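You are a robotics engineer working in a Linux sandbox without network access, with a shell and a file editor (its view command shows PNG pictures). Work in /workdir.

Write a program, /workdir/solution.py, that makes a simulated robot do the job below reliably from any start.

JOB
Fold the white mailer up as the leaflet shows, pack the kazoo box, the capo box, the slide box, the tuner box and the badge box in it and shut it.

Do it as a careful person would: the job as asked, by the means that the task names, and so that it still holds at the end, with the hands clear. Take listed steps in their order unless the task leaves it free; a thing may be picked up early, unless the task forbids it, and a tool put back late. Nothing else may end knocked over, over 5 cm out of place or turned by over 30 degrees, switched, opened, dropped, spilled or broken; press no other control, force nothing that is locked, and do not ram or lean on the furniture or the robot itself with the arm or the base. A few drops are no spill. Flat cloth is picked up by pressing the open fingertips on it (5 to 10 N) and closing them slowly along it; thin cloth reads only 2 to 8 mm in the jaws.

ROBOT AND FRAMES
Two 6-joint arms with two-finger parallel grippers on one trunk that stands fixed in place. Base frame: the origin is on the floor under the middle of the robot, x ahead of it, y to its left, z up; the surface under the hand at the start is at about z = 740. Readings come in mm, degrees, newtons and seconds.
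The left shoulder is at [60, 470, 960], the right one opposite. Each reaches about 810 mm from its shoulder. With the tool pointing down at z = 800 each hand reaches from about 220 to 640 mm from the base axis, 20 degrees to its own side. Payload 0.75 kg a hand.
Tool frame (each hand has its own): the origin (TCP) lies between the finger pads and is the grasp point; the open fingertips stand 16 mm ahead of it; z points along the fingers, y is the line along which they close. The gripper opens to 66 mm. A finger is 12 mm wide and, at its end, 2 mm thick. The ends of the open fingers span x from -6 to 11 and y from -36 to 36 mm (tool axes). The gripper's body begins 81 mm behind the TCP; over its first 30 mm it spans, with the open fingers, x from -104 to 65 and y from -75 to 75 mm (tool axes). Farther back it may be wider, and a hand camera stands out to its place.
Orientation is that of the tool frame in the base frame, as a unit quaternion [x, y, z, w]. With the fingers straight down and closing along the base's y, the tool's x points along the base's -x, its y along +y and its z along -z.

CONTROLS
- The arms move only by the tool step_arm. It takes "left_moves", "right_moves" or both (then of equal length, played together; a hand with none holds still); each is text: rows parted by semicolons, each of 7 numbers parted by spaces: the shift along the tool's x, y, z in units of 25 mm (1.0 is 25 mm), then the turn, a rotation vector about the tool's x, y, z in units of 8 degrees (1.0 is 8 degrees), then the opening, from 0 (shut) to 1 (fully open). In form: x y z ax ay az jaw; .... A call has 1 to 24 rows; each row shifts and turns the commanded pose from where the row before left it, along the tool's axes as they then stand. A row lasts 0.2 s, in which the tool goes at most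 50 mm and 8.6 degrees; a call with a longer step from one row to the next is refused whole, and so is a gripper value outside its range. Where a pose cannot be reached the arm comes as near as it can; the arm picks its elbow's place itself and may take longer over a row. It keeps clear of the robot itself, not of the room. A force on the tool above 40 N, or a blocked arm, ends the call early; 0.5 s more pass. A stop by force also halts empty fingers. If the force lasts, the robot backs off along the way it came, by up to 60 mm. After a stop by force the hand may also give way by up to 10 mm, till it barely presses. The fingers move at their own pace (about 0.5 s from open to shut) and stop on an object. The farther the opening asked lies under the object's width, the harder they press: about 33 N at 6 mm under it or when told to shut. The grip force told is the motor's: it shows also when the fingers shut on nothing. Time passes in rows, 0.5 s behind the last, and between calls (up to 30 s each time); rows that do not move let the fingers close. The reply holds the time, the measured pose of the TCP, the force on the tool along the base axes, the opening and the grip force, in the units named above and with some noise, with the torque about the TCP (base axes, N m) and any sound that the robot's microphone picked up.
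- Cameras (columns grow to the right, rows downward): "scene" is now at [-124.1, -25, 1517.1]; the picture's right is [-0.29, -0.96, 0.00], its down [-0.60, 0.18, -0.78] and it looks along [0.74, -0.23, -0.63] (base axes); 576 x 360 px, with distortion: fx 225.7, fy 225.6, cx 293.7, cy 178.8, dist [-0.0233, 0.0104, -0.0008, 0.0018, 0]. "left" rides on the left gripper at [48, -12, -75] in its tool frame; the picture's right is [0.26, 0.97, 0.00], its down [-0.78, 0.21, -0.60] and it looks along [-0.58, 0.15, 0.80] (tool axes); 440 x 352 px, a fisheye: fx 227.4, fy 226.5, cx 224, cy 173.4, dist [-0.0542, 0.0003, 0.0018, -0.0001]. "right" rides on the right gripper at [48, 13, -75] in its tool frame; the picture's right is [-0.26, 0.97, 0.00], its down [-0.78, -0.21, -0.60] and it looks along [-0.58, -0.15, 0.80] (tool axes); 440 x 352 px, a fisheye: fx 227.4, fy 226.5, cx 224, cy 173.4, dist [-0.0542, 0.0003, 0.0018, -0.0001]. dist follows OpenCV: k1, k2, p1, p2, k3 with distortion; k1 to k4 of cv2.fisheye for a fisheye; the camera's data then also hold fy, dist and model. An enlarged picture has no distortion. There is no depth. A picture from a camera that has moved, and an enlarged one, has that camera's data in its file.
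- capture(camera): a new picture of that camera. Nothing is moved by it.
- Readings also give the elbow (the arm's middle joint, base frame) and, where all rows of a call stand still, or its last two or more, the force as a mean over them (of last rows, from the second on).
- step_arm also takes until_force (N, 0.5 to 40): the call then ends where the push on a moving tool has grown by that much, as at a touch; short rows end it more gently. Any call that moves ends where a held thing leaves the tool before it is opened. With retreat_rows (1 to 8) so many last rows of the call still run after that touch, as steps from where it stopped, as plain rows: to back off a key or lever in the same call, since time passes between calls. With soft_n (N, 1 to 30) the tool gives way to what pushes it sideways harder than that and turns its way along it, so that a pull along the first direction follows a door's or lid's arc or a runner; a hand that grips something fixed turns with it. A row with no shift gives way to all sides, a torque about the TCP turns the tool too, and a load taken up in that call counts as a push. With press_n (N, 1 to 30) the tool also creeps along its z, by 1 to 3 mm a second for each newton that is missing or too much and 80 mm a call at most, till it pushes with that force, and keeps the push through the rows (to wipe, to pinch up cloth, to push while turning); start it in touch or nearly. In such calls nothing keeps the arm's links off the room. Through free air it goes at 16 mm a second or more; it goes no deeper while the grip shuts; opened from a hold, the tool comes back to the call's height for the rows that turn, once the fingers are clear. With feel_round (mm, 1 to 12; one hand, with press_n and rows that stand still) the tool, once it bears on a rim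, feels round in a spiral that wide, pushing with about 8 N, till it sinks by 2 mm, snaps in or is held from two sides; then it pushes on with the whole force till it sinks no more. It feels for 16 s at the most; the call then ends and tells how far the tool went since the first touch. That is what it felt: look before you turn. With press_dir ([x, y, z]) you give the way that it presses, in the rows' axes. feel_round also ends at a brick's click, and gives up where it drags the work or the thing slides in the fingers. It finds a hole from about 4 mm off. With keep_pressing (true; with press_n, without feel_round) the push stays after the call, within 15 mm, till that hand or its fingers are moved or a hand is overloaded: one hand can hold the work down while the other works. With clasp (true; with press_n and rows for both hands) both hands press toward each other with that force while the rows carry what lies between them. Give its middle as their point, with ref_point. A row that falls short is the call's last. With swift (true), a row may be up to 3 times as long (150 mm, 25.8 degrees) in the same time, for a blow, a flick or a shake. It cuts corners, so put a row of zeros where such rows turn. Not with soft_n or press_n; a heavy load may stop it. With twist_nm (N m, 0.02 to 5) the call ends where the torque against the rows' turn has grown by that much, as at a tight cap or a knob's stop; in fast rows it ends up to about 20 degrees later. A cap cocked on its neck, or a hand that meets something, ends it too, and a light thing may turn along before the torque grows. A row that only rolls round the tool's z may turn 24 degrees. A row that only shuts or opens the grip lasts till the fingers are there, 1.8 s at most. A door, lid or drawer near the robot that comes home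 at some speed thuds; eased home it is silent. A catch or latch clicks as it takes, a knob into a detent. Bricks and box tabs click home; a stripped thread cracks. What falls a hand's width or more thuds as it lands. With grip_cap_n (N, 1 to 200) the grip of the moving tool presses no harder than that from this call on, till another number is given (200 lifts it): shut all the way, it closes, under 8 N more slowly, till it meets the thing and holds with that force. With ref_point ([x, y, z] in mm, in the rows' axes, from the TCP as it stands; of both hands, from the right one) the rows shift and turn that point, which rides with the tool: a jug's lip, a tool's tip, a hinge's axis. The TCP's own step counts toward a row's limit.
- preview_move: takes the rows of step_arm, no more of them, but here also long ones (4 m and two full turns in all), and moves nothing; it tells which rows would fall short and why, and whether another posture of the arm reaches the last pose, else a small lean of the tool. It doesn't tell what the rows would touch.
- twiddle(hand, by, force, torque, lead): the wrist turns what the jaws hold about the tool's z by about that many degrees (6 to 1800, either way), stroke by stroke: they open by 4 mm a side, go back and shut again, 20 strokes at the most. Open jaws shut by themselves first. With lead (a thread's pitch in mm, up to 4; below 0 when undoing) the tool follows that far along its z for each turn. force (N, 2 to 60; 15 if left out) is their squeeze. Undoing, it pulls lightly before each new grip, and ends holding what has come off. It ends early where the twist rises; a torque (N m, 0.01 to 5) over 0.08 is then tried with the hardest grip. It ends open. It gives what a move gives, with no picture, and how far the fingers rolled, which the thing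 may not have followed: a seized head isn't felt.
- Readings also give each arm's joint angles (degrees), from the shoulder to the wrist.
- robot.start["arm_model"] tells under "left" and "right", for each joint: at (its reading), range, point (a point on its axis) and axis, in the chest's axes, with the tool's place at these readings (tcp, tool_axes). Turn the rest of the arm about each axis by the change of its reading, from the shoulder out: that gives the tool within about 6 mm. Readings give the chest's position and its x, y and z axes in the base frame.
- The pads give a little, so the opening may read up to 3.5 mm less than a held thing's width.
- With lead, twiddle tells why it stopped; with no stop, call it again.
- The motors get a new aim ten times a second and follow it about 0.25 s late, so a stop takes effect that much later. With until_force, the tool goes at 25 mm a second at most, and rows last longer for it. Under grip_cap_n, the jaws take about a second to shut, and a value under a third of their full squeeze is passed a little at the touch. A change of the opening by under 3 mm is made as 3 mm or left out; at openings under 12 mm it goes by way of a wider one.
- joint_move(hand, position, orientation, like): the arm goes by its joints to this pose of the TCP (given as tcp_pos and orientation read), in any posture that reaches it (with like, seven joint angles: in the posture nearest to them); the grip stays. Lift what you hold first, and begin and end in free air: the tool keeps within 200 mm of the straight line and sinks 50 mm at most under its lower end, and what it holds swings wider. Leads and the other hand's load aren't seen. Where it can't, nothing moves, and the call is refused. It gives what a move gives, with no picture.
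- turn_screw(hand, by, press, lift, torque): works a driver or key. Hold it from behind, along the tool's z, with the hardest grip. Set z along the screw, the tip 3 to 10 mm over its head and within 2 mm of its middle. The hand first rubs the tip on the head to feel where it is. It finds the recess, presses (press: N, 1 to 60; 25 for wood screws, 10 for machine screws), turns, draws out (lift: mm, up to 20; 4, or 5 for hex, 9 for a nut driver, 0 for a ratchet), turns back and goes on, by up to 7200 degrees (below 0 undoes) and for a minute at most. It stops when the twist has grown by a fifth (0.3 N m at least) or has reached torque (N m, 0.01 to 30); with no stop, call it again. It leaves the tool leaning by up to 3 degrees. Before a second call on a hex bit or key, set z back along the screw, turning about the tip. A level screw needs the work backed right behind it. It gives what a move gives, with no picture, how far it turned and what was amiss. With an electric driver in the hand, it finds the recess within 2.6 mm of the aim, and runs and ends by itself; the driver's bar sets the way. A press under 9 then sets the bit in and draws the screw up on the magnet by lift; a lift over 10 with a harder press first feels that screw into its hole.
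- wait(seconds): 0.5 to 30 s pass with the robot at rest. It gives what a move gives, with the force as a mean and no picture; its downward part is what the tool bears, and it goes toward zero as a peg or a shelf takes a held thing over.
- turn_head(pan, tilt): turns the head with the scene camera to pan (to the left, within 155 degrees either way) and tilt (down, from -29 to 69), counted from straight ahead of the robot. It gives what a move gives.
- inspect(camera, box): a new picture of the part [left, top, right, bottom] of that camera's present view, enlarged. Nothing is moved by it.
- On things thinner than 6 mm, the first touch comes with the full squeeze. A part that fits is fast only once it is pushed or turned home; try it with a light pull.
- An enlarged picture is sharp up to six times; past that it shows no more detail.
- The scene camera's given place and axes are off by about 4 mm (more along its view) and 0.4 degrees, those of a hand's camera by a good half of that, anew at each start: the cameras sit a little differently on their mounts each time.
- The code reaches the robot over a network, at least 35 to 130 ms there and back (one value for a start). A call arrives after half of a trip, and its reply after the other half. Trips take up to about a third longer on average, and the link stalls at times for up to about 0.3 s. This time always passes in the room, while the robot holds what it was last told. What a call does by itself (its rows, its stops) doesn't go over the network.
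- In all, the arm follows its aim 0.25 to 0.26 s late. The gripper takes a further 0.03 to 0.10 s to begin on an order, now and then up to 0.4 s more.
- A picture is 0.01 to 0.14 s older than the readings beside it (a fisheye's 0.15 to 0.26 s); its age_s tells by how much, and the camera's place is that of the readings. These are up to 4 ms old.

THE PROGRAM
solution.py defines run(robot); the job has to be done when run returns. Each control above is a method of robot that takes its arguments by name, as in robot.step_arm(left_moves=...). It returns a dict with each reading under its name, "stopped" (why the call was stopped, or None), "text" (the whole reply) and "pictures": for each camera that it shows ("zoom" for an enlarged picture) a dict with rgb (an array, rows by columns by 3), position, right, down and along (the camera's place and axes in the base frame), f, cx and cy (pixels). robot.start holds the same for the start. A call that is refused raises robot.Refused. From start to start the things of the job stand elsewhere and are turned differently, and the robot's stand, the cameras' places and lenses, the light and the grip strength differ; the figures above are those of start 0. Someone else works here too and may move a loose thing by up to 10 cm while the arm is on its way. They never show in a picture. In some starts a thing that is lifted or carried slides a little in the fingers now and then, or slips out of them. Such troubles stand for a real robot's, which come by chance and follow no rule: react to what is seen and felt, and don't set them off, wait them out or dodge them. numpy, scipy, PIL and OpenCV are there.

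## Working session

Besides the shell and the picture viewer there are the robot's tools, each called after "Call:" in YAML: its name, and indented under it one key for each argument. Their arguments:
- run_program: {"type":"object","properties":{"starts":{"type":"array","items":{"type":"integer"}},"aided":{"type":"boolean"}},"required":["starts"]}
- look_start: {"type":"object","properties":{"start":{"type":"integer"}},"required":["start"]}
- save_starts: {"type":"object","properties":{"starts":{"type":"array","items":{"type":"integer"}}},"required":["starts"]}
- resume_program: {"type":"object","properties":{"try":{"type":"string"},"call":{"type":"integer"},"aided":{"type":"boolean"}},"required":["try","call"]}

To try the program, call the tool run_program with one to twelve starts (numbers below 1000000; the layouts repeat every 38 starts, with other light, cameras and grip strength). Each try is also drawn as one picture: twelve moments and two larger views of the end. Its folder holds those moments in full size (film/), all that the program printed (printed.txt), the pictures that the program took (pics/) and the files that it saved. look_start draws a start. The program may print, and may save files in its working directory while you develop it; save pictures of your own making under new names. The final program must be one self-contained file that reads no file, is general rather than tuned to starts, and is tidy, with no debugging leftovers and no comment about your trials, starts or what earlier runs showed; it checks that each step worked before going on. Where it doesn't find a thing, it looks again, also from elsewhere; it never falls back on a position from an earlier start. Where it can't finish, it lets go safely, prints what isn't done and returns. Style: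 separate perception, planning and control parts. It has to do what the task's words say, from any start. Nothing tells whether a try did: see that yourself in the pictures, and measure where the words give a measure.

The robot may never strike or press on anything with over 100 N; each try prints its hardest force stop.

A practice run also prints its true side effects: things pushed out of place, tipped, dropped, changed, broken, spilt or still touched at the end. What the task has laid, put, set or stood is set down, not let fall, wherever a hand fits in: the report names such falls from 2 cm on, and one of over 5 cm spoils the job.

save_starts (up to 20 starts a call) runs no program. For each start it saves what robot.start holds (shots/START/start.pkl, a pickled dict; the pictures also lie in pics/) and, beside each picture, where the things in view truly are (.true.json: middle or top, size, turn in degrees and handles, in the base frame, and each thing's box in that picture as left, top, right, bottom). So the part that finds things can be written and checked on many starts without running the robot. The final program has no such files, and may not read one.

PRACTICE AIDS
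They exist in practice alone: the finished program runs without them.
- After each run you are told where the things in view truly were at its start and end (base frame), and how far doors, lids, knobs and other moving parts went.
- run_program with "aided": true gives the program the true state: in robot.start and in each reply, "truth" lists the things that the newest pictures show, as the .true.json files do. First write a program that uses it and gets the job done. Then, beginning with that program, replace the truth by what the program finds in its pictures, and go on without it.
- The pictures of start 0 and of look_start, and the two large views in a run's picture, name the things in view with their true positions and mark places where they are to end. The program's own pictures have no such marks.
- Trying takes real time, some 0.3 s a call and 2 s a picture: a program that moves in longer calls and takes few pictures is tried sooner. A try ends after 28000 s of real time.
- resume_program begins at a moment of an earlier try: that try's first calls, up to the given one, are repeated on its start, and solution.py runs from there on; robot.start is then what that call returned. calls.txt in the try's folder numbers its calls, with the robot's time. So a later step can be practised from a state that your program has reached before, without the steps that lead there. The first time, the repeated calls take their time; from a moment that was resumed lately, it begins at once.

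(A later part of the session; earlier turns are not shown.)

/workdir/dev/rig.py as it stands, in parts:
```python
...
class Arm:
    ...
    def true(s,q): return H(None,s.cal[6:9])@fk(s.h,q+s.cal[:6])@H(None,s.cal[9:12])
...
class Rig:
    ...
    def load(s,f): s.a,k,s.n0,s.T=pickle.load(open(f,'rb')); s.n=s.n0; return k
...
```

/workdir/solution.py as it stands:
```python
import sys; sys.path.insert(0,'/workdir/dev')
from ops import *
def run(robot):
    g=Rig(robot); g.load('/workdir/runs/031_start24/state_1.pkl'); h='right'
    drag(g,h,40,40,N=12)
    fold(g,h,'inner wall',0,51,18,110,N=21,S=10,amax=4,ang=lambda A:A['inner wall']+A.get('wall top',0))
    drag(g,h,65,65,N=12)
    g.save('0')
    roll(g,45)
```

```bash
cd /workdir; cat dev/rig.py
```

```text
from base import *
import pickle,os
np.set_printoptions(suppress=True,linewidth=200,precision=1)
TIP=np.array([2.5,0,16.])
BODY=np.array([[x,y,z] for x in(-19,21) for y in(-75,75) for z in(-72,-97)]+[[-104,y,z] for y in(-22,22) for z in(-95,-118)]+[[65,y,z] for y in(-22,22) for z in(-72,-88)]+[[x,y,z] for x in(-35,35) for y in(-35,35) for z in(-130,-200)],float)
def FT(side,jaw=1.): return np.array([2.5,side*(33*jaw+.5),16.])
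sd=lambda a:np.sin(np.radians(a)); cd=lambda a:np.cos(np.radians(a))
KJ=np.array([43,265,227,10,37,10.])
KD=np.array([2.9,4.4,5,1.,2.3,.45])
SAG=np.array([0,.175,.1,.5,.3,0]); F0=np.array([.155,.55,.45,.18,.28,.19]); F1=np.array([0,.42,0,0,0,0])
def grav(h,q):
    e,w,R=links(h,q); s=SGN[h]; S=shoulder(h); z=R[5][:,2]; t=np.zeros(6); ax=jac(h,q)[3:].T; pt=np.array([S,S,e,w,w,w])
    for k,m,p in ((2,.79,S+R[1]@[20,0,205]),(3,.74,e+(w-e)*.6),(6,.95,w+z*90)): t[:k]+=(np.cross(p-pt[:k],[0,0,-9.81*m])*ax[:k]).sum(1)/1000
    return t
def fused(r,h):
    q=joints(r,h); T=reading(r,h); P=fk(h,q); w=np.r_[[1/.25]*3,[1/.06]*3]; J=jac(h,q); J[:3]*=np.pi/180
    e=np.r_[T[:3,3]-P[:3,3],vr(T[:3,:3]@P[:3,:3].T)]; A=np.vstack([J*w[:,None],np.eye(6)/.05])
    return q+np.linalg.lstsq(A,np.r_[e*w,np.zeros(6)],rcond=None)[0]
class Arm:
    def __init__(s,h,r):
        s.h=h; s.cal=np.zeros(12); s.jaw=1.; s.q=fused(r,h); s.qc=s.q-SAG*grav(h,s.q); s.dir=np.zeros(6); s.bias=np.zeros(6)
        s.F=np.zeros(3); s.Fp=TIP
    def command(s,q):
        T=fk(s.h,q); w=np.r_[s.F,np.cross(T[:3,:3]@s.Fp,s.F)]
        load=SAG*grav(s.h,q)-jac(s.h,q).T@w/1000/KD
        return q-load+s.dir*(F0+F1*np.abs(load))+s.bias
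    def true(s,q): return H(None,s.cal[6:9])@fk(s.h,q+s.cal[:6])@H(None,s.cal[9:12])
    def solve(s,T,like=None,flip=None):
        q=ik(s.h,H(None,-s.cal[6:9])@T@H(None,-s.cal[9:12]),None if like is None else like+s.cal[:6],flip)
        return None if q is None else q-s.cal[:6]
def pose(p,z,y,off=TIP):
    z=unit(z); y=np.asarray(y,float); y=unit(y-z*(y@z)); R=np.array([np.cross(y,z),y,z]).T
    return H(R,np.asarray(p,float)-R@off)
class Rig:
    def __init__(s,robot):
        s.robot=robot; s.r=robot.start; s.a={h:Arm(h,s.r) for h in SGN}; s.n=0; s.fresh=[]
    def save(s,name,**k): pickle.dump((s.a,k,s.n,s.T),open(f'state_{name}.pkl','wb')); print('SAVED',name,'t',s.r['t'],'call',s.n)
    def load(s,f): s.a,k,s.n0,s.T=pickle.load(open(f,'rb')); s.n=s.n0; return k
    def call(s,name,**k):
        s.n+=1; r=getattr(s.robot,name)(**k)
        if 'left_tcp_pos' in r: s.r=r
        return r
    def q(s,h): return fused(s.r,h)
    def now(s,h): return s.a[h].true(s.q(h))
    def goal(s,h): return s.a[h].true(s.a[h].q)
    def jrun(s,Q,jaws=None,comp=True,**k):
        """Q: hand -> list of wanted joint readings"""
        rows={}; n=max(len(v) for v in Q.values()); C={}
        for h,L in Q.items():
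            a=s.a[h]; L=list(L)+[L[-1]]*(n-len(L)); C[h]=[]
            for i,q in enumerate(L):
                assert (q>LO+1).all() and (q<HI-2.5).all(),('limit',h,q)
                assert tf(a.true(q),BODY)[:,2].min()>744,('table',h,tf(a.true(q),BODY)[:,2].min())
                B=tf(a.true(q),BODY); assert not ((B[:,0]<185)&(B[:,2]<840)).any(),('platform',B[:,0].min())
                assert abs(q[4])>3,('singular',h,q)
                d=q-a.q
                if comp: a.dir=np.clip(a.dir+d/.12,-1,1)
                a.q=q; C[h].append(a.command(q))
        J={h:(list(jaws[h])+[jaws[h][-1]]*n if jaws and h in jaws else [s.a[h].jaw]*n) for h in Q}
        R={h:[] for h in Q}
        for i in range(n):
            m=1
            for h in Q:
                D=inv(fk(h,s.a[h].qc))@fk(h,C[h][i]); m=max(m,int(max(np.linalg.norm(D[:3,3])/47,np.linalg.norm(vr(D[:3,:3]))/8.2))+1)
            for h in Q:
                a=s.a[h]; q0=a.qc
                for j in range(m):
                    q=q0+(C[h][i]-q0)*(j+1)/m; D=inv(fk(h,a.qc))@fk(h,q); a.qc=q; a.jaw=J[h][i]
                    R[h].append(' '.join('%.5f'%v for v in [*D[:3,3]/25,*vr(D[:3,:3])/8,a.jaw]))
        N=len(next(iter(R.values())))
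        for i in range(0,N,24):
            r=s.call('step_arm',**{h+'_moves':';'.join(R[h][i:i+24]) for h in Q},**k)
            s.log=getattr(s,'log',[])+[(h,s.a[h].qc.copy(),s.q(h),s.a[h].q.copy(),s.a[h].dir.copy(),s.a[h].F.copy(),r[h+'_contact_force'],r[h+'_ft_torque'],joints(r,h),reading(r,h)) for h in Q if i+24>=N and not r['stopped']]
            if r['stopped']:
                print('STOP',r['stopped'][:100])
                for h in Q: s.a[h].qc=s.q(h); s.a[h].q=s.q(h); s.a[h].dir*=0
                s.stops=getattr(s,'stops',0)+1
                if s.stops>3: raise RuntimeError
                return r
            extra=[l for l in r['text'].split('\n') if 'sound' in l.lower() or 'click' in l.lower() or 'short' in l or 'heard' in l]
            if extra: print('  >>',r['t'],extra)
        return r
    def qs(s,h,P):
        a=s.a[h]; q=a.q; Q=[]
        for T in P:
            q=a.solve(T,q); assert q is not None,('reach',h,T[:3,3]); Q.append(q)
        return Q
    def seg(s,A,B,v,w=6):
        D=inv(A)@B; n=int(max(np.linalg.norm(D[:3,3])/v,np.linalg.norm(vr(D[:3,:3]))/w))+1
        return [lerp(A,B,(i+1)/n) for i in range(n)]
    def via(s,h,L,v=20,w=6):
        P=[]; A=s.goal(h)
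        for B in L: P+=s.seg(A,B,v,w); A=B
        return P
    def line(s,h,*L,v=20,w=6,jaw=None,**k):
        return s.jrun({h:s.qs(h,s.via(h,L,v,w))},None if jaw is None else {h:[jaw]},**k)
    def jgo(s,h,T,flip=False,jaw=None):
        a=s.a[h]; q=a.solve(T,None,flip); assert q is not None,('reach',h,T[:3,3]); q0=a.q; n=int(np.abs(q-q0).max()/5)+1; a.bias*=0
        return s.jrun({h:[q0+(q-q0)*(i+1)/n for i in range(n)]},None if jaw is None else {h:[jaw]})
    def grip(s,h,jaw,n=3,**k): return s.jrun({h:[s.a[h].q]*n},{h:[jaw]},**k)
    def settle(s,h,n=2,tol=1.2):
        a=s.a[h]
        for _ in range(n):
            e=a.q-s.q(h); D=inv(s.goal(h))@s.now(h)
            if np.linalg.norm(tf(D,TIP)-TIP)<tol and np.linalg.norm(vr(D[:3,:3]))<.6: break
            e=np.where(np.abs(e)>.06,e,0); same=e*a.dir>.9*np.abs(e)
            a.bias+=np.where(same,e*.7,0); a.dir=np.where(e!=0,np.sign(e),a.dir)
            s.jrun({h:[a.q]})
    def tip(s,h,M=np.eye(4),off=TIP): return tf(inv(M)@s.now(h),off)
    def zoom(s,P,half=32):
        if not hasattr(s,'sc'): s.sc=s.call('capture',camera='scene')['pictures']['scene']
        uv=project(s.sc,P); u=int(np.clip(uv[0],half*1.6,575-half*1.6)); v=int(np.clip(uv[1],half,359-half))
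        r=s.call('inspect',camera='scene',box=[int(u-half*1.6),int(v-half),int(u+half*1.6),int(v+half)])
        s.truth(r); return r['pictures']['zoom']
    def truth(s,r):
        if not hasattr(s,'T'): s.T={}
        s.fresh=[]
        for t in r.get('truth') or []: s.T[t['name']]=t; s.fresh.append(t['name'])
    def angles(s):
        m=s.T['white mailer']
        old=getattr(s,'old',{}); s.old={n:t['now'] for n,t in s.T.items() if 'now' in t}
        return ' '.join('%s=%.0f'%(''.join(w[0] for w in n.split()[2:]),s.T[n]['now']) for n in sorted(s.fresh) if 'now' in s.T[n] and n.startswith('white') and abs(s.T[n]['now']-old.get(n,0))>.9)+' M=%.0f,%.0f,%.0f %.0f'%(*m['centre'],m['yaw'])+(' tilt %s'%m['tilt'] if m['tilt'] else '')
    def M(s):
        m=s.T['white mailer']; return H(rz(m['yaw']),[*m['centre'][:2],740])
CAL24={'right':[1.18,.32,-.07,-2.8,1.29,1.96,7.4,1.12,1.41,1.47,1.81,1.11],'left':[-.72,-.1,.21,1.85,1.23,-.49,.46,2.51,.73,-.31,-2.06,3.48]}
def handzoom(g,h,off,half=36):
    p=g.robot.start['pictures'][h] if h in g.robot.start.get('pictures',{}) else pickle.load(open('/workdir/shots/24/start.pkl','rb'))['pictures'][h]
    s=SGN[h]; C=H(np.array([[-.26*s,.97,0],[-.78,-.21*s,-.6],[-.58,-.15*s,.8]]).T,[48,12.5*s,-75])
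    u,v=lens(p,tf(inv(C),off)); r=g.call('inspect',camera=h,box=[int(u-half),int(v-half),int(u+half),int(v+half)]); g.truth(r); return r['pictures']['zoom']
from model import *
def state(g):
    A={n:g.T['white mailer '+n]['now'] for n in PAN if 'white mailer '+n in g.T}; M=g.M()
    P=[];Q=[]
    for n in PAN:
        k='white mailer '+n
        if k in g.fresh and n in CEN: P.append(tf(place(np.eye(4),A,n),[*CEN[n],1.5])[:2]); Q.append(g.T[k]['centre'][:2])
    if len(P)>2 and not os.environ.get('DRY'):
        P=np.array(P+[[0,0]]); Q=np.array(Q+[M[:2,3]]); p=P-P.mean(0); q=Q-Q.mean(0)
        y=np.degrees(np.arctan2((p[:,0]*q[:,1]-p[:,1]*q[:,0]).sum(),(p*q).sum())); y0=g.T['white mailer']['yaw']
        M[:3,:3]=rz(y0+np.clip(wrap(y-y0),-.5,.5))
    return M,A
CEN={n:(np.min(v[3],0)+np.max(v[3],0))/2 for n,v in PAN.items() if n!='base'}
def rebase(g,h):
    a=g.a[h]; a.F=np.zeros(3); a.q=g.q(h); a.dir*=0; a.bias*=0; a.qc=a.command(a.q); T=fk(h,a.qc)
    g.call('joint_move',hand=h,position=T[:3,3].tolist(),orientation=Rot.from_matrix(T[:3,:3]).as_quat().tolist(),like=np.insert(a.qc,2,0).tolist())
def feasible(g,h,P,flip=False):
    a=g.a[h]; q=a.solve(P[0],None,flip); m=1e9; k=0
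    for T in P:
        if q is None: return -1e9
        q=a.solve(T,q)
        if q is None: return -1e9
        m=min(m,(q-LO).min(),(HI-q).min()-2,abs(q[4])-12); B=tf(T,BODY); m=min(m,np.maximum(B[:,0]-185,B[:,2]-840).min(),B[:,2].min()-741); k=max(k,abs(q[5]))
    return m-.01*k
def look(g,n,half=40):
    M,A=state(g) if hasattr(g,'T') and 'white mailer' in g.T else (g.M(),{})
    g.zoom(tf(place(M,A,n),[*CEN[n],0]) if n!='base' else M[:3,3],half); return state(g)
def ratchet(g,h,n,along,L,S=10,N=18,lean=42,top=0,th0=None,parts=2,amax=58):
    M,A=look(g,n); F=hinge(M,A,n,along); th=A[n] if th0 is None else th0; arm=g.a[h]
    a=min(62.5-L*cd(th)-1.5*sd(th),amax); s=max(L*sd(th)-1.5,0); p0=-3.5 if th<5 else 0
    def stick(p):
        ey=np.array([-cd(p),sd(p)]); c=np.array([a,1.5])+s*np.array([sd(p),cd(p)]); b=c@ey
        return min(-b+np.sqrt(max(b*b-c@c+L*L,0))-.087*s,66)
    d1=(1.5+a*sd(top)+1.5*cd(top))/sd(top-lean) if top else 0
    ps=np.arange(p0,lean+.1,1.5)
    if th<50: path=[(p,max(stick(p),d1)) for p in ps]
    else: path=[(p,66+(max(d1,45)-66)*p/lean) for p in ps]
    if top: path+=[(lean,d) for d in np.arange(path[-1][1]-1,d1-.5,-1.)]
    def W(sg,x,z,p,d): return F@pose([x,0,z],[-sd(p),0,-cd(p)],[sg,0,0],FT(sg,d/66))
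    sg=max((1,-1),key=lambda sg:feasible(g,h,[W(sg,a,80,p0,66)]+[W(sg,a,1,p,d) for p,d in path[::4]]))
    g.jgo(h,W(sg,a,95,p0,66),jaw=1.); g.line(h,W(sg,a,s+14,p0,66),v=12); g.settle(h); g.line(h,W(sg,a,1,p0,66),v=4)
    def rep(t):
        M,A=look(g,n); print('  ',t,g.tip(h,hinge(M,A,n,along),FT(sg,g.r[h+'_opening']/66)),F[:3,:3].T@g.r[h+'_contact_force'],g.r[h+'_opening'],g.r[h+'_finger_force'],'angle',A[n])
    arm.F=np.array([0,0,-N*.6]); arm.Fp=FT(sg,1)
    if th<5:
        for p in np.arange(p0,0,.6):
            g.jrun({h:g.qs(h,[W(sg,a,1,p,66)]*2)}); t=F[:3,1]@g.r[h+'_ft_torque']; print('   lev',p.round(1),'%.2f'%t,g.r[h+'_contact_force'][2],g.r[h+'_opening'])
            if t<-.1: break
        path=[x for x in path if x[0]>p]
    else: g.grip(h,1.,n=2)
    arm.F=np.array([0,0,-N*1.])
    if not top: g.grip(h,45/66,n=3,grip_cap_n=S); rep('shut a=%.0f'%a)
    for part in np.array_split(np.array(path),parts):
        r=g.jrun({h:g.qs(h,[W(sg,a,1,p,d) for p,d in part])},{h:[(d-(12 if not top else 3))/66 for p,d in part]},grip_cap_n=S); rep(part[-1].round())
        if r['stopped']: break
    p=part[-1][0]; d=g.r[h+'_opening']; arm.F=np.array([0,0,-3.]); g.stops=0
    ds=np.linspace(d,66,int((66-d)/4)+2); g.jrun({h:g.qs(h,[W(sg,a,3,p,x) for x in [d]+list(ds)])},{h:[d/66]*2+list(ds/66)})
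    arm.F=np.zeros(3); g.line(h,W(sg,a+4,100,p,66),v=15,jaw=1.)
    M,A=look(g,n); print('rest',n,A[n],M[:2,3])
def rep(g,h,t,n,*more):
    M,A=look(g,n); print('  ',t,'jaw %.0f %.0f'%(g.r[h+'_opening'],g.r[h+'_finger_force']),'F %.0f %.0f %.0f'%tuple(g.r[h+'_contact_force']),g.angles(),*more); return M,A
```

```bash
cd /workdir; cat dev/ops.py; cat tools/dry.py
```

```text
from rig import *
def fake(g,n=None,th=0,dx=0,dy=0,dyaw=0):
    if not os.environ.get('DRY'): return
    m=g.T['white mailer']; m['centre'][0]+=dx; m['centre'][1]+=dy; m['yaw']+=dyaw
    if n: g.T.setdefault('white mailer '+n,{})['now']=th if th<50 or n.endswith('ear') else th+15
def drag(g,h,dx,dy,dyaw=0,N=8,jaw=0.,at=(0,0),pr=False):
    M,A=look(g,'base'); arm=g.a[h]; c=tf(M,[*at,0]); o=c[:2]-shoulder(h)[:2]; y=np.r_[-o[1],o[0],0]
    def W(t,z): return pose([c[0]+dx*t,c[1]+dy*t,740+z],[0,0,-1],rz(dyaw*t)@y)
    g.jgo(h,W(0,90),jaw=jaw); g.line(h,W(0,10),v=12); g.settle(h); g.line(h,W(0,1),v=4)
    arm.F=np.array([0,0,-N*1.]); arm.Fp=TIP; g.grip(h,jaw,2)
    for t in (.5,1):
        g.line(h,W(t,1),v=5,w=1.5)
        if pr: print('   drag',g.r[h+'_contact_force'],g.tip(h)-tf(W(t,1),TIP))
    arm.F=np.zeros(3); g.line(h,W(1,90),v=12); fake(g,dx=dx,dy=dy); M2,A=look(g,'base'); print('drag',(M2-M)[:2,3],vr(M2[:3,:3]@M[:3,:3].T)[2].round(1),'->',M2[:2,3])
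def edge(L,th): return np.array([-L*cd(th)-1.5*sd(th),1.5+L*sd(th)-1.5*cd(th)])
def contact(L,a,th,p):
    """opening at which the outer finger touches the flap"""
    e=np.array([-cd(p),sd(p)]); w=np.array([sd(p),cd(p)]); v=edge(L,th)-[a,3]
    d=v@e-.087*max(v@w,0); n=np.array([-sd(th),-cd(th)])
    return d if th-p<95 else (1.5-np.array([a,1.5])@n)/(e@n)
def room(L,a,th,p):
    v=edge(L,th)+3*np.array([sd(th),cd(th)])-[a,3]; return v@[-cd(p),sd(p)]+.087*(v@[sd(p),cd(p)])
def plan_cycle(L,th,top,lean,amax=14):
    a=min(64-L*cd(th)-1.5*sd(th),L+9)
    if th<43:
        a=min(a-2.5,amax); s=max(L*sd(th)-3,0); path=[]
        for p in np.arange(0,lean+.1,1.5):
            e=np.array([-cd(p),sd(p)]); c=np.array([a,1.5])+s*np.array([sd(p),cd(p)]); b=c@e
            path.append((p,min(-b+np.sqrt(max(b*b-c@c+L*L,0))-.087*s,66)))
        return a,path
    path=[]
    for t in np.arange(th,top+.1,3.):
        r=min(.62*L,a*.75); tip=np.array([-r*cd(t),1.5+r*sd(t)])+1.5*np.array([-sd(t),-cd(t)])-[a,3]
        p=np.clip(min((t-max(th,60))*.8,np.degrees(np.arctan2(tip[1],-tip[0]))),0,46)
        if t>120:
            while room(L,a,t,p)<2 and p<46: p+=.5
            if room(L,a,t,p)<0: break
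        path.append((p,min(contact(L,a,t,p),66)))
    return a,path
def cycle(g,h,n,along,L,top=175,S=11,N=17,lean=55,th=None,frame=None,show=0,ang=None,amax=14):
    M,A=look(g,n); F=hinge(M,{},frame or n,along); ang=ang or (lambda A:A[n]); th=ang(A) if th is None else th; arm=g.a[h]
    a,path=plan_cycle(L,th,top,lean,amax); flat=th<5; lift=th<43; p0=-6.5 if flat else 0
    def pad(o,d): return FT(o[0],d/66)+[-6*np.sign(o[1]),0,0]
    def W(o,x,z,p,d):
        R=pose([0,0,0],[-sd(p),0,-cd(p)],[o[0],0,0])[:3,:3]@ry(o[1]); return F@H(R,[x,0,z]-R@pad(o,d))
    sg=max([(s,b) for s in (1,-1) for b in (0,8,-8,16,-16,24,-24)],key=lambda sg:min(feasible(g,h,[W(sg,a,80,p0,66)]+[W(sg,a,1,p,d) for p,d in path]),4)-abs(sg[1])*.01)
    def say(t):
        M,A=look(g,n); print('  ',t,g.tip(h,hinge(M,A,frame or n,along),pad(sg,g.r[h+'_opening'])),F[:3,:3].T@g.r[h+'_contact_force'],g.r[h+'_opening'],g.r[h+'_finger_force'],'angle %.0f'%ang(A))
    a0=a if lift else a-10
    g.jgo(h,W(sg,a0,95,p0,66),jaw=1.); g.line(h,W(sg,a0,L*sd(th)+(18 if flat else 12),p0,66),v=12); g.settle(h)
    if not lift: g.line(h,W(sg,a0,9,0,66),W(sg,a,9,0,66),v=5)
    if flat:
        lev=lambda p:W(sg,a,-2-66*sd(p),p,66)
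        g.line(h,lev(p0),v=4); arm.F=np.array([0,0,-N*.8]); arm.Fp=TIP; ts=[]
        for p in np.arange(p0,2,.5):
            g.jrun({h:g.qs(h,[lev(p)]*(1 if ts else 3))}); ts.append(F[:3,1]@g.r[h+'_ft_torque']); drop=max(ts)-ts[-1]
            if drop>.7 or drop>.35 and ts[-2]-ts[-1]<.08: break
        print('   level',p.round(1),(np.array(ts)*100).round()); path=[(x+p+2.6,y) for x,y in [(x,path[0][1]) for x in (-2,-1)]+path]
    else: g.line(h,W(sg,a,1,p0,66),v=4)
    arm.F=np.array([0,0,-N*1.]); arm.Fp=pad(sg,66)
    if not flat: g.grip(h,1.,n=2)
    if lift: g.grip(h,45/66,n=3,grip_cap_n=S)
    for part in np.array_split(np.array(path),max(show,1)):
        r=g.jrun({h:g.qs(h,[W(sg,a,1,p,d) for p,d in part])},{h:[max(d-(12 if lift else 1),0)/66 for p,d in part]},grip_cap_n=S if lift else 30)
        say(part[-1].round())
        if r['stopped']: break
    p=part[-1][0]; d=g.r[h+'_opening']; arm.F=np.array([0,0,-N*.7]); g.stops=0
    back=[(p,d)]+[(x,y) for x,y in path[::-2] if y>d]
    if lift: back=[(p,x) for x in np.arange(min(d,65),66,3.)]; back+=[(x,66) for x in np.arange(p,5,-5)]
    back+=[(back[-1][0],66)]
    g.jrun({h:g.qs(h,[W(sg,a,1,*x) for x in back])},{h:[x[1]/66 for x in back]})
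    arm.F=np.zeros(3); g.line(h,W(sg,a-2,6,5,66),W(sg,a-4,100,5,66),v=12,jaw=1.)
    fake(g,n,th*.6+22)
    M2,A=look(g,n); print('cycle',n,'a=%.0f'%a,sg,'%.0f -> %.0f'%(th,ang(A)),'moved',(M2-M)[:2,3],'call',g.n); return ang(A)
def fold(g,h,n,along,L,goal,top,lean=52,**k):
    M,A=look(g,n); th=(k.get('ang') or (lambda A:A[n]))(A)
    for i in range(7):
        if th>=goal: break
        th=cycle(g,h,n,along,L,top,lean=33 if th<5 else lean,**k)
def ear(g,h,n,top=158,d=42,dep=13):
    M,A=look(g,n); s=-1 if 'left' in n else 1; t=-1 if 'front' in n else 1; e0=A.get(n,0)
    side=n.split()[0]+' side'; B={**A,side:83}; c=[s*(156.8-dep/2),t*(88.2+d),1.5]; M2=H(None,(tf(place(M,A,n),c)-tf(place(M,B,n),c))*[1,1,0])@M
    def W(o,e,dep,jaw=0):
        return place(M2,{**B,n:e},n)@pose([s*(156.8-dep),t*(88.2+d),1.5],[-s,0,0],[0,0,o])
    o=max((1,-1),key=lambda o:feasible(g,h,[W(o,e0,-50)]+[W(o,e,dep) for e in np.arange(e0,top+1,10)]))
    g.jgo(h,W(o,e0,-60),jaw=.4); g.line(h,W(o,e0,dep),v=8); g.settle(h); g.grip(h,0,n=5,grip_cap_n=15)
    g.jrun({h:g.qs(h,[W(o,x,dep) for x in np.arange(e0+4,top+1,4)])}); rep(g,h,top,n)
    e=.56*(top-14); g.jrun({h:g.qs(h,[W(o,x,dep) for x in np.arange(top,e-1,-6)])})
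    g.grip(h,.35); g.line(h,W(o,e,-60),v=10); fake(g,n,e); rep(g,h,n,n)
def hold(g,h,F,u,along,lean,N):
    a=g.a[h]; W=lambda z:F@pose([u+max(z,0)*.2,-along,z],[-sd(lean),0,-cd(lean)],[0,1,0])
    g.jgo(h,W(100),jaw=0.); g.line(h,W(10),v=12); g.settle(h); g.line(h,W(1),v=4); a.F=np.array([0,0,-N*1.]); a.Fp=TIP; g.grip(h,0,2)
    return W(110)
def roll(g,tilt=40,xl=55,xr=-50):
    L,R='left','right'; M,A=look(g,'front wall'); F=hinge(M,{},'front wall',0)
    up=hold(g,R,F,125,10,20,18); M,A=look(g,'front wall'); F=hinge(M,{},'front wall',0)
    W=lambda u,z:F@pose([u,-xl,z],[sd(tilt),0,-cd(tilt)],[0,1,0])
    g.jgo(L,W(-140,110),jaw=0.); g.line(L,W(-128,40),W(-125,10),v=12); g.settle(L)
    arc=lambda a,b:[W(-r*cd(p),1.5+r*sd(p)) for p in np.arange(a,b+1,10) for r in [np.interp(p,[5,25,50,75,100],[92,85,75,72,78])]]
    for P in ([W(-92,10)],arc(15,25),arc(35,55),arc(60,80),arc(90,100),[W(30,73),W(40,63)],[W(42,55)]):
        g.line(L,*P,v=5); rep(g,L,'roll','front wall',g.tip(L,F))
    g.a[R].F=np.zeros(3); g.line(R,up,v=12); M,A=rep(g,L,'off','front wall')
    g.save('roll',F=F)
"""kinematic dry run: python3 tools/dry.py START [state.pkl]"""
import sys,pickle,json,runpy,os,io,contextlib; sys.path.insert(0,'/workdir/dev')
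os.environ['DRY']='1'
from rig import *
import rig
class Fake:
    Refused=RuntimeError
    def __init__(s,st,state=None):
        s.start=pickle.load(open(f'/workdir/shots/{st}/start.pkl','rb')); T={}
        for c in ('scene','right','left'):
            for t in json.load(open(f'/workdir/shots/{st}/pics/000_{c}.true.json'))['things']: T[t['name']]=t
        s.start['truth']=list(T.values()); s.P={h:reading(s.start,h) for h in SGN}; s.q={h:joints(s.start,h) for h in SGN}; s.n=0; s.rows=0
        if state:
            a,_,_,T=pickle.load(open(state,'rb')); s.start['truth']=[t for t in T.values() if 'now' not in t or t['name'].startswith('white')]
            for h in SGN: s.q[h]=a[h].qc; s.P[h]=fk(h,s.q[h])
            s.start=s.rep()
    def rep(s):
        r=dict(s.start); r['text']=''
        for h in SGN:
            s.q[h]=ik(h,s.P[h],s.q[h]); r[h+'_tcp_pos']=s.P[h][:3,3]; r[h+'_orientation']=Rot.from_matrix(s.P[h][:3,:3]).as_quat(); r[h+'_joint angles']=np.insert(s.q[h],2,0)
        r['pictures']=dict(s.start['pictures'],zoom=s.start['pictures']['scene']); return r
    def step_arm(s,**k):
        s.n+=1
        for h in SGN:
            for row in (k.get(h+'_moves') or '').split(';'):
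                if row: v=np.array(row.split(),float); s.P[h]=s.P[h]@H(rv(v[3:6]*8),v[:3]*25); s.q[h]=ik(h,s.P[h],s.q[h]); s.rows+=1; s.start[h+'_opening']=v[6]*66
        return s.rep()
    def joint_move(s,hand,position,orientation,like=None):
        s.P[hand]=H(Rot.from_quat(orientation).as_matrix(),position); return s.rep()
    def __getattr__(s,n): return lambda **k: s.rep()
f=Fake(sys.argv[1],sys.argv[2] if len(sys.argv)>2 else None)
src=open('/workdir/solution.py').read(); os.makedirs('/tmp/dry',exist_ok=True); os.chdir('/tmp/dry')
rig.Rig.settle=lambda *a,**k:None
buf=io.StringIO()
try:
    with contextlib.redirect_stdout(buf): runpy.run_path('/workdir/solution.py')['run'](f)
    print('dry ok',f.n,'calls',f.rows,'rows')
except BaseException:
    import traceback; print(buf.getvalue()[-300:]); print(''.join([l for l in traceback.format_exc().splitlines(True) if l.startswith('  File') or l[0]!=' '][-5:]))
```

```bash
cd /workdir; ls runs/034_start24 runs/034_start24/pics | head -40; cat runs/034_start24/printed.txt | tail -30; ls start0 start0/pics; cat tools/mont.py
```

```text
runs/034_start24:
calls.txt
film
film.png
pics
printed.txt
solution.py
state_roll.pkl

runs/034_start24/pics:
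440_zoom.json
440_zoom.png
441_scene.json
441_scene.png
442_zoom.json
442_zoom.png
449_zoom.json
449_zoom.png
455_zoom.json
455_zoom.png
457_zoom.json
457_zoom.png
459_zoom.json
459_zoom.png
461_zoom.json
461_zoom.png
463_zoom.json
463_zoom.png
465_zoom.json
465_zoom.png
467_zoom.json
467_zoom.png
469_zoom.json
469_zoom.png
   roll jaw 0 26 F -4 11 3 iw=70 lbe=75 ls=79 rbe=68 rfe=77 rs=74 wt=3 M=428,-211,741 -158 [-70.  -55.1   7.9]
   roll jaw 0 25 F -1 3 -5 fw=9 iw=76 wt=5 M=428,-211,741 -158 [-63.5 -56.4  25.9]
   roll jaw 0 26 F -6 14 2 iw=98 wt=8 M=428,-211,741 -158 [-40.5 -56.2  53.4]
   roll jaw 0 25 F -5 11 3 fw=0 iw=54 wt=0 M=428,-211,741 -158 [ -9.6 -56.2  67.7]
   roll jaw 0 26 F -5 11 2  M=428,-211,741 -158 [ 12.2 -56.4  68.5]
   roll jaw 0 25 F -6 15 2  M=428,-211,741 -158 [ 41.4 -54.5  48.6]
   roll jaw 0 25 F -5 11 4  M=428,-211,741 -158 [ 42.7 -55.6  42.9]
   off jaw 0 26 F -5 10 2  M=426,-212,742 -158
SAVED roll t 652.6 call 413
start0:
pics

start0/pics:
000_left.json
000_left.png
000_right.json
000_right.png
000_scene.json
000_scene.png
import cv2,sys,numpy as np,os
def mont(fs,out,cols=4,w=None,flip=False,label=True):
    ims=[cv2.imread(f) if isinstance(f,str) else f for f in fs]
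    if w: ims=[cv2.resize(i,(w,int(i.shape[0]*w/i.shape[1])),interpolation=cv2.INTER_AREA if w<i.shape[1] else cv2.INTER_CUBIC) for i in ims]
    if flip: ims=[i[::-1,::-1].copy() for i in ims]
    H=max(i.shape[0] for i in ims);W=max(i.shape[1] for i in ims)
    ims=[cv2.copyMakeBorder(i,0,H-i.shape[0],0,W-i.shape[1],0) for i in ims]
    if label:
        for i,f in zip(ims,fs):
            if isinstance(f,str): cv2.putText(i,os.path.basename(f)[:-4],(4,14),0,0.5,(0,255,255),1)
    while len(ims)%cols: ims.append(ims[0]*0)
    cv2.imwrite(out,np.vstack([np.hstack(ims[i:i+cols]) for i in range(0,len(ims),cols)]))
if __name__=='__main__':
    mont(sys.argv[4:],sys.argv[1],int(sys.argv[2]),int(sys.argv[3]) or None)
```

View /workdir/start0/pics/000_scene.png

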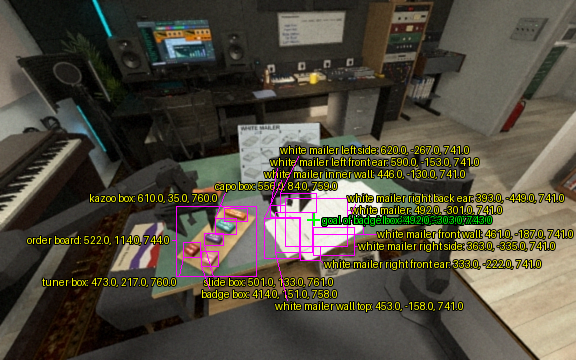

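```bash
cd /workdir; sed -i 's/roll(g,45)/roll(g,31)/' solution.py; python3 tools/dry.py 24 runs/031_start24/state_1.pkl
```

```text
8,-209,741 -156 [-85.8 -56.   18.7]
   roll jaw 0 0 F 0 0 -0  M=458,-209,741 -156 [-64.2 -55.6  73.8]
   roll jaw 0 0 F 0 0 -0  M=458,-209,741 -156 [-37.2 -56.1  73.2]
   roll jaw 0 0 F 0 0 -0  M=458,-209,741 -156 [ -7.8 -56.1  85.6]
   roll jaw 0 0 F 0 0 -0  M=458,-209,741 -156 [ 17.8 -56.2  91.5]

  File "/workdir/solution.py", line 9, in run
  File "/workdir/dev/ops.py", line 101, in roll
  File "/workdir/dev/rig.py", line 96, in line
  File "/workdir/dev/rig.py", line 86, in qs
AssertionError: ('reach', 'left', array([ 378.5, -165.7,  829.3]))
```

```bash
cd /workdir; sed -i 's/drag(g,h,65,65,N=12)/drag(g,h,35,70,N=12)/; s/roll(g,31)/roll(g,33)/' solution.py; python3 tools/dry.py 24 runs/031_start24/state_1.pkl
```

```text
8,-204,741 -156 [-64.3 -56.2  71.7]
   roll jaw 0 0 F 0 0 -0  M=428,-204,741 -156 [-37.1 -56.3  72.5]
   roll jaw 0 0 F 0 0 -0  M=428,-204,741 -156 [ -7.5 -56.3  84.8]
   roll jaw 0 0 F 0 0 -0  M=428,-204,741 -156 [ 18.4 -56.3  90.7]
   roll jaw 0 0 F 0 0 -0  M=428,-204,741 -156 [ 44.4 -56.3  76.5]

  File "/workdir/solution.py", line 9, in run
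  File "/workdir/dev/ops.py", line 101, in roll
  File "/workdir/dev/rig.py", line 96, in line
  File "/workdir/dev/rig.py", line 52, in jrun
AssertionError: ('limit', 'left', array([66. , 68.3, 27.7, -1.3, 49.7, -0.4]))
```

```bash
cd /workdir; cat tools/top.py; python3 - <<'E'
import json
d=json.load(open('shots/24/pics/000_scene.true.json'))
for t in d['things']:
    if not t['name'].startswith('white mailer '): print(t)
print([k for k in d if k!='things'])
E
ls view
```

```text
import sys,pickle,json; sys.path.insert(0,'dev'); sys.path.insert(0,'tools')
from base import *
from mont import mont
def top(s,z,S=.42):
    d=pickle.load(open(f'shots/{s}/start.pkl','rb')); p=d['pictures']['scene']
    y,x=np.meshgrid(np.arange(600,-850,-1/S),np.arange(950,-50,-1/S))
    im=sample(p['rgb'],project(p,np.stack([x,y,x*0+z],-1)))[...,::-1]; im=(255*(im/255.)**.7).astype('u1')
    for t in range(0,901,100): cv2.line(im,(0,int((950-t)*S)),(8 if t%200 else 2000,int((950-t)*S)),(0,200,255)); cv2.putText(im,str(t),(0,int((950-t)*S)),0,.35,(0,255,255))
    for t in range(-800,601,200): cv2.line(im,(int((600-t)*S),0),(int((600-t)*S),2000),(0,200,255)); cv2.putText(im,str(t),(int((600-t)*S),12),0,.35,(0,255,255))
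    cv2.putText(im,f'{s}',(30,40),0,.8,(255,255,0),2)
    return im
mont([top(s,740) for s in (0,2,6,7,13,18,21,27,30)],'view/a.png',3)
{'name': 'white mailer', 'centre': [394.0, -132.0, 741.0], 'size': [213.0, 183.0, 3.0], 'yaw': -165.0, 'tilt': 0, 'foot_top_z': [740.0, 743.0], 'box': [318, 217, 382, 272]}
{'name': 'kazoo box', 'centre': [549.0, 202.0, 760.0], 'size': [100.0, 28.0, 22.0], 'yaw': -100.0, 'tilt': 0, 'foot_top_z': [749.0, 771.0], 'box': [256, 195, 280, 207]}
{'name': 'capo box', 'centre': [478.0, 219.0, 759.0], 'size': [80.0, 40.0, 20.0], 'yaw': -107.0, 'tilt': 0, 'foot_top_z': [749.0, 769.0], 'box': [250, 205, 271, 221]}
{'name': 'slide box', 'centre': [407.0, 236.0, 761.0], 'size': [66.0, 26.0, 24.0], 'yaw': -98.0, 'tilt': 0, 'foot_top_z': [749.0, 773.0], 'box': [243, 220, 261, 232]}
{'name': 'tuner box', 'centre': [342.0, 297.0, 760.0], 'size': [46.0, 40.0, 22.0], 'yaw': -106.0, 'tilt': 0, 'foot_top_z': [749.0, 771.0], 'box': [223, 231, 241, 247]}
{'name': 'badge box', 'centre': [322.0, 211.0, 758.0], 'size': [42.0, 42.0, 18.0], 'yaw': -99.0, 'tilt': 0, 'foot_top_z': [749.0, 767.0], 'box': [245, 239, 261, 253]}
{'name': 'order board', 'centre': [434.0, 230.0, 744.0], 'size': [170.0, 300.0, 9.0], 'yaw': -103.0, 'tilt': 0, 'foot_top_z': [740.0, 749.0], 'box': [217, 193, 289, 263]}
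['time_s']
a.png
all0.png
all20.png
b.png
cal22.pkl
cal24.pkl
fr.pkl
rect_raw.png
```

```bash
cd /workdir; python3 - <<'E'
import json,numpy as np
for s in range(38):
    T={}
    for c in ('scene','left','right'):
        for t in json.load(open(f'shots/{s}/pics/000_{c}.true.json'))['things']: T[t['name']]=t
    m=T['white mailer']; b=T['order board']
    print(s,'M %d %d %d'%(*m['centre'][:2],m['yaw']%360),'B %d %d %d'%(*b['centre'][:2],b['yaw']%180),end=' | ' if s%3<2 else '\n')
E
python3 tools/top.py
```

```text
0 M 492 -301 195 B 522 114 48 | 1 M 473 -246 182 B 417 154 1 | 2 M 529 -347 168 B 541 135 26
3 M 397 -288 190 B 411 117 155 | 4 M 469 -221 183 B 449 163 41 | 5 M 451 -189 186 B 479 244 7
6 M 302 -416 156 B 333 84 99 | 7 M 377 -321 150 B 403 70 98 | 8 M 407 -175 165 B 374 275 102
9 M 436 -203 164 B 427 174 167 | 10 M 410 -231 200 B 391 174 166 | 11 M 455 -205 173 B 461 156 77
12 M 437 -326 200 B 425 67 38 | 13 M 401 -261 206 B 431 64 90 | 14 M 384 -204 161 B 406 180 86
15 M 386 -307 169 B 442 108 96 | Traceback (most recent call last):
  File "<stdin>", line 6, in <module>
KeyError: 'order board'
```

View /workdir/view/a.png

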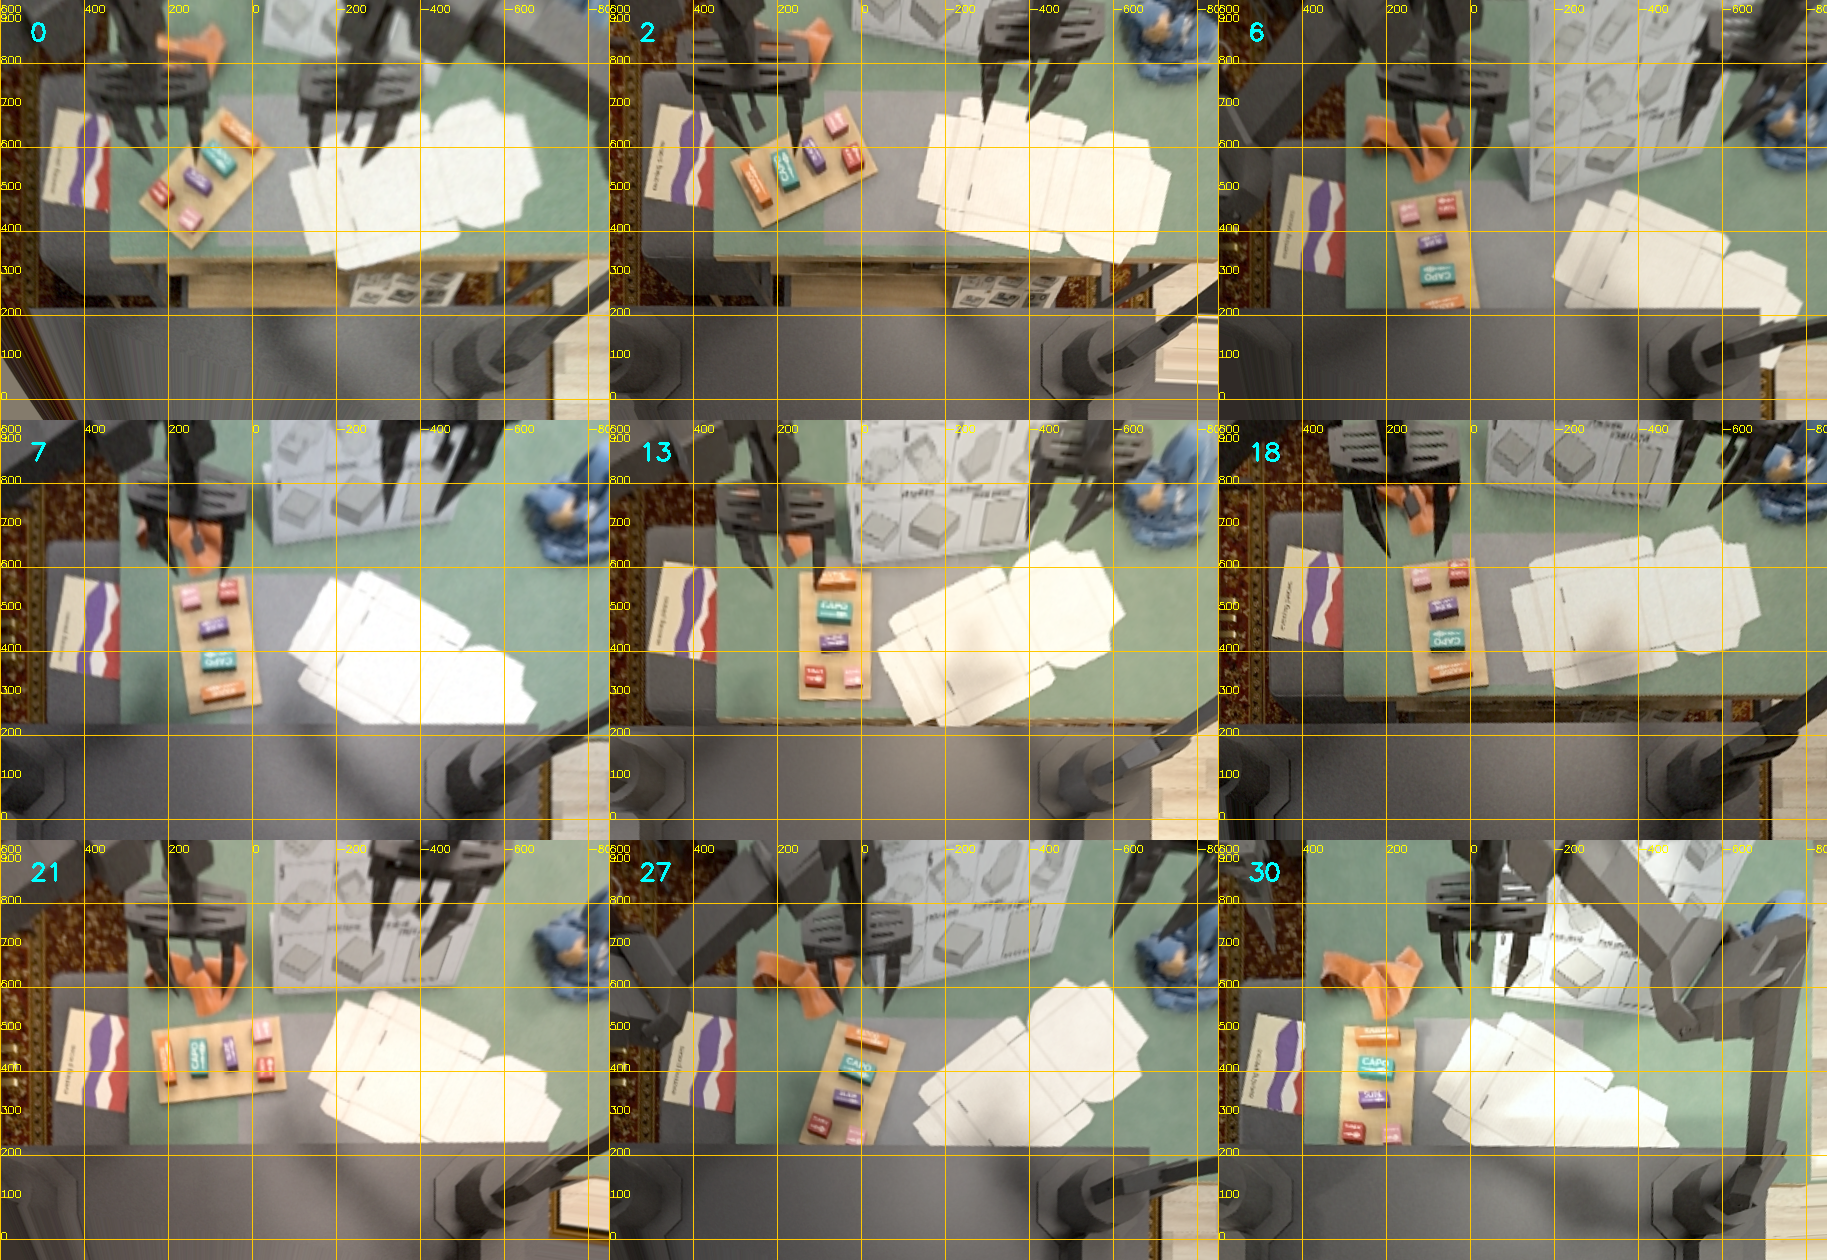

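```bash
cd /workdir; sed -i 's/drag(g,h,35,70,N=12)/drag(g,h,25,100,N=12)/' solution.py; python3 tools/dry.py 24 runs/031_start24/state_1.pkl
```

```text
40. 40.] 0.0 -> [ 393. -274.]
   level 1.5 [0. 0. 0. 0. 0. 0. 0. 0. 0. 0. 0. 0. 0. 0. 0. 0. 0.]
   [37. 53.] [  5.4 -14.  -11.8] [-0.3  0.3 -0.2] 41.421600000000005 0.0 angle -0
cycle inner wall a=4 (-1, 0) -0 -> 22 moved [0. 0.] call 336
drag [ 25. 100.] 0.0 -> [ 418. -174.]
SAVED 0 t 0.0 call 345

  File "/workdir/solution.py", line 9, in run
  File "/workdir/dev/ops.py", line 98, in roll
  File "/workdir/dev/rig.py", line 96, in line
  File "/workdir/dev/rig.py", line 54, in jrun
AssertionError: ('platform', np.float64(178.9428169486351))
```

```bash
cd /workdir; sed -i 's/drag(g,h,25,100,N=12)/drag(g,h,35,100,N=12)/' solution.py; python3 tools/dry.py 24 runs/031_start24/state_1.pkl
```

```text
dry ok 53 calls 283 rows
```

Call:
resume_program:
  try: "runs/031_start24"
  call: 297
  aided: true

```text
start 24: the program ran to its end; ended at 599 s after 87 calls; force stops 0; side effects: fanbox inner is still touched; picture: runs/035_start24/film.png
truly, at the start (base frame, mm): white mailer middle [394.0, -132.0, 741.0], turned -165.0 degrees; kazoo box middle [549.0, 202.0, 760.0], turned -100.0 degrees; white mailer inside top [395.0, -134.0, 743.0], turned -165.0 degrees; capo box middle [478.0, 219.0, 759.0], turned -107.0 degrees; slide box middle [407.0, 236.0, 761.0], turned -98.0 degrees; tuner box middle [342.0, 297.0, 760.0], turned -106.0 degrees; badge box middle [322.0, 211.0, 758.0], turned -99.0 degrees; white mailer front wall middle [364.0, -18.0, 741.0], turned to -0.0 degrees (shut 90.0, open 0.0); order board middle [434.0, 230.0, 744.0], turned -103.0 degrees; white mailer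 wall top middle [357.0, 11.0, 741.0], turned to -0.0 degrees (shut 90.0, open 0.0); white mailer inner wall middle [349.0, 39.0, 741.0], turned to -0.0 degrees (shut 90.0, open 0.0); white mailer right front ear middle [236.0, -52.0, 741.0], turned to -0.0 degrees (shut 90.0, open 0.0); white mailer right side middle [265.0, -166.0, 741.0], turned to 0.0 degrees (shut 90.0, open 0.0); white mailer left front ear middle [493.0, 15.0, 741.0], turned to -0.0 degrees (shut 90.0, open 0.0); white mailer left side middle [523.0, -99.0, 741.0], turned to 0.0 degrees (shut 90.0, open 0.0); white mailer back wall middle [424.0, -247.0, 741.0], turned to -0.0 degrees (shut 90.0, open 0.0)
truly, at the end (base frame, mm): white mailer middle [422.0, -210.0, 741.0], turned -157.0 degrees; kazoo box middle [549.0, 202.0, 760.0], turned -100.0 degrees; white mailer inside top [423.0, -212.0, 743.0], turned -157.0 degrees; capo box middle [478.0, 219.0, 759.0], turned -107.0 degrees; slide box middle [407.0, 236.0, 761.0], turned -98.0 degrees; tuner box middle [342.0, 297.0, 760.0], turned -106.0 degrees; badge box middle [322.0, 211.0, 758.0], turned -99.0 degrees; white mailer inner wall middle [402.0, -161.0, 809.0], turned to 45.2 degrees (shut 90.0, open 0.0); white mailer wall top middle [392.0, -138.0, 796.0], turned to 11.1 degrees (shut 90.0, open 0.0); white mailer right front ear middle [306.0, -186.0, 774.0], turned to 135.6 degrees (shut 90.0, open 0.0); white mailer front wall middle [389.0, -131.0, 768.0], turned to 102.6 degrees (shut 90.0, open 0.0); white mailer right side middle [315.0, -256.0, 766.0], turned to 67.3 degrees (shut 90.0, open 0.0); white mailer right back ear middle [377.0, -337.0, 776.0], turned to 67.9 degrees (shut 90.0, open 0.0); white mailer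 back wall middle [469.0, -319.0, 742.0], turned to 0.1 degrees (shut 90.0, open 0.0); white mailer left back ear middle [543.0, -263.0, 777.0], turned to 75.0 degrees (shut 90.0, open 0.0); white mailer left front ear middle [487.0, -110.0, 774.0], turned to 136.9 degrees (shut 90.0, open 0.0)
truly, parts that move: white mailer front wall turns from 90 (shut) to 0 (open) degrees: -0 at the start, -0.2 to 102.6 on the way, 102.6 at the end; white mailer wall top turns from 90 (shut) to 0 (open) degrees: -0 at the start, -2 to 13.2 on the way, 11.1 at the end; white mailer inner wall turns from 90 (shut) to 0 (open) degrees: -0 at the start, -0 to 53.3 on the way, 45.2 at the end; white mailer right front ear turns from 90 (shut) to 0 (open) degrees: -0 at the start, -0 to 138.8 on the way, 135.6 at the end; white mailer right side turns from 90 (shut) to 0 (open) degrees: 0 at the start, 0 to 74.2 on the way, 67.3 at the end; white mailer left front ear turns from 90 (shut) to 0 (open) degrees: -0 at the start, -0 to 137 on the way, 136.9 at the end; white mailer left side turns from 90 (shut) to 0 (open) degrees: 0 at the start, 0 to 79.5 on the way, 69.9 at the end; white mailer back wall turns from 90 (shut) to 0 (open) degrees: -0 at the start, -0 to 0.1 on the way, 0.1 at the end
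drag [32. 31.] -1.6 -> [ 385. -283.]
   level -2.5 [ 37.  30.  17.  11.  14.  17.   8.   5. -50.]
   [33. 53.] [ 1.8 -0.2  1.8] [-2.   2.7 21.8] 53.4 7.5 angle 38
cycle inner wall a=4 (-1, 0) -0 -> 7 moved [ 1. -1.] call 331
   [51. 52.] [2.  2.5 3.2] [-0.7 -1.8 22.7] 51.0 8.4 angle 61
cycle inner wall a=4 (-1, 0) 7 -> 24 moved [-1. -3.] call 345
drag [32. 85.] -1.9 -> [ 417. -202.]
SAVED 0 t 565.9 call 356
   roll jaw 0 26 F -15 33 14 iw=17 lbe=75 ls=79 rbe=68 rfe=78 rs=74 wt=-2 M=421,-209,741 -157 [-103.4  -55.2    1.3]
   roll jaw 0 26 F -3 6 -3 fw=3 iw=47 wt=9 M=422,-211,741 -157 [-76.4 -55.7  39.7]
   roll jaw 0 26 F -6 14 0 fw=29 iw=51 wt=12 M=422,-210,741 -157 [-43.8 -53.2  58.8]
   roll jaw 0 26 F -6 14 3 fw=60 iw=43 ls=76 rfe=79 wt=9 M=422,-210,741 -157 [-11.7 -54.   74.8]
   roll jaw 0 26 F -6 16 2 fw=80 iw=39 rfe=86 rs=71 wt=7 M=422,-210,741 -157 [ 14.4 -53.3  79.2]
   roll jaw 0 26 F -7 19 4 fw=99 iw=42 ls=72 rfe=125 rs=70 wt=10 M=422,-210,741 -157 [ 42.4 -52.3  71.3]
   roll jaw 0 26 F -6 17 7 fw=102 iw=45 ls=70 rfe=139 M=422,-210,741 -157 [ 46.6 -52.   68.8]
   off jaw 0 26 F -6 13 6 lfe=137 rfe=136 rs=67 M=422,-210,741 -157
SAVED roll t 599.0 call 384
```

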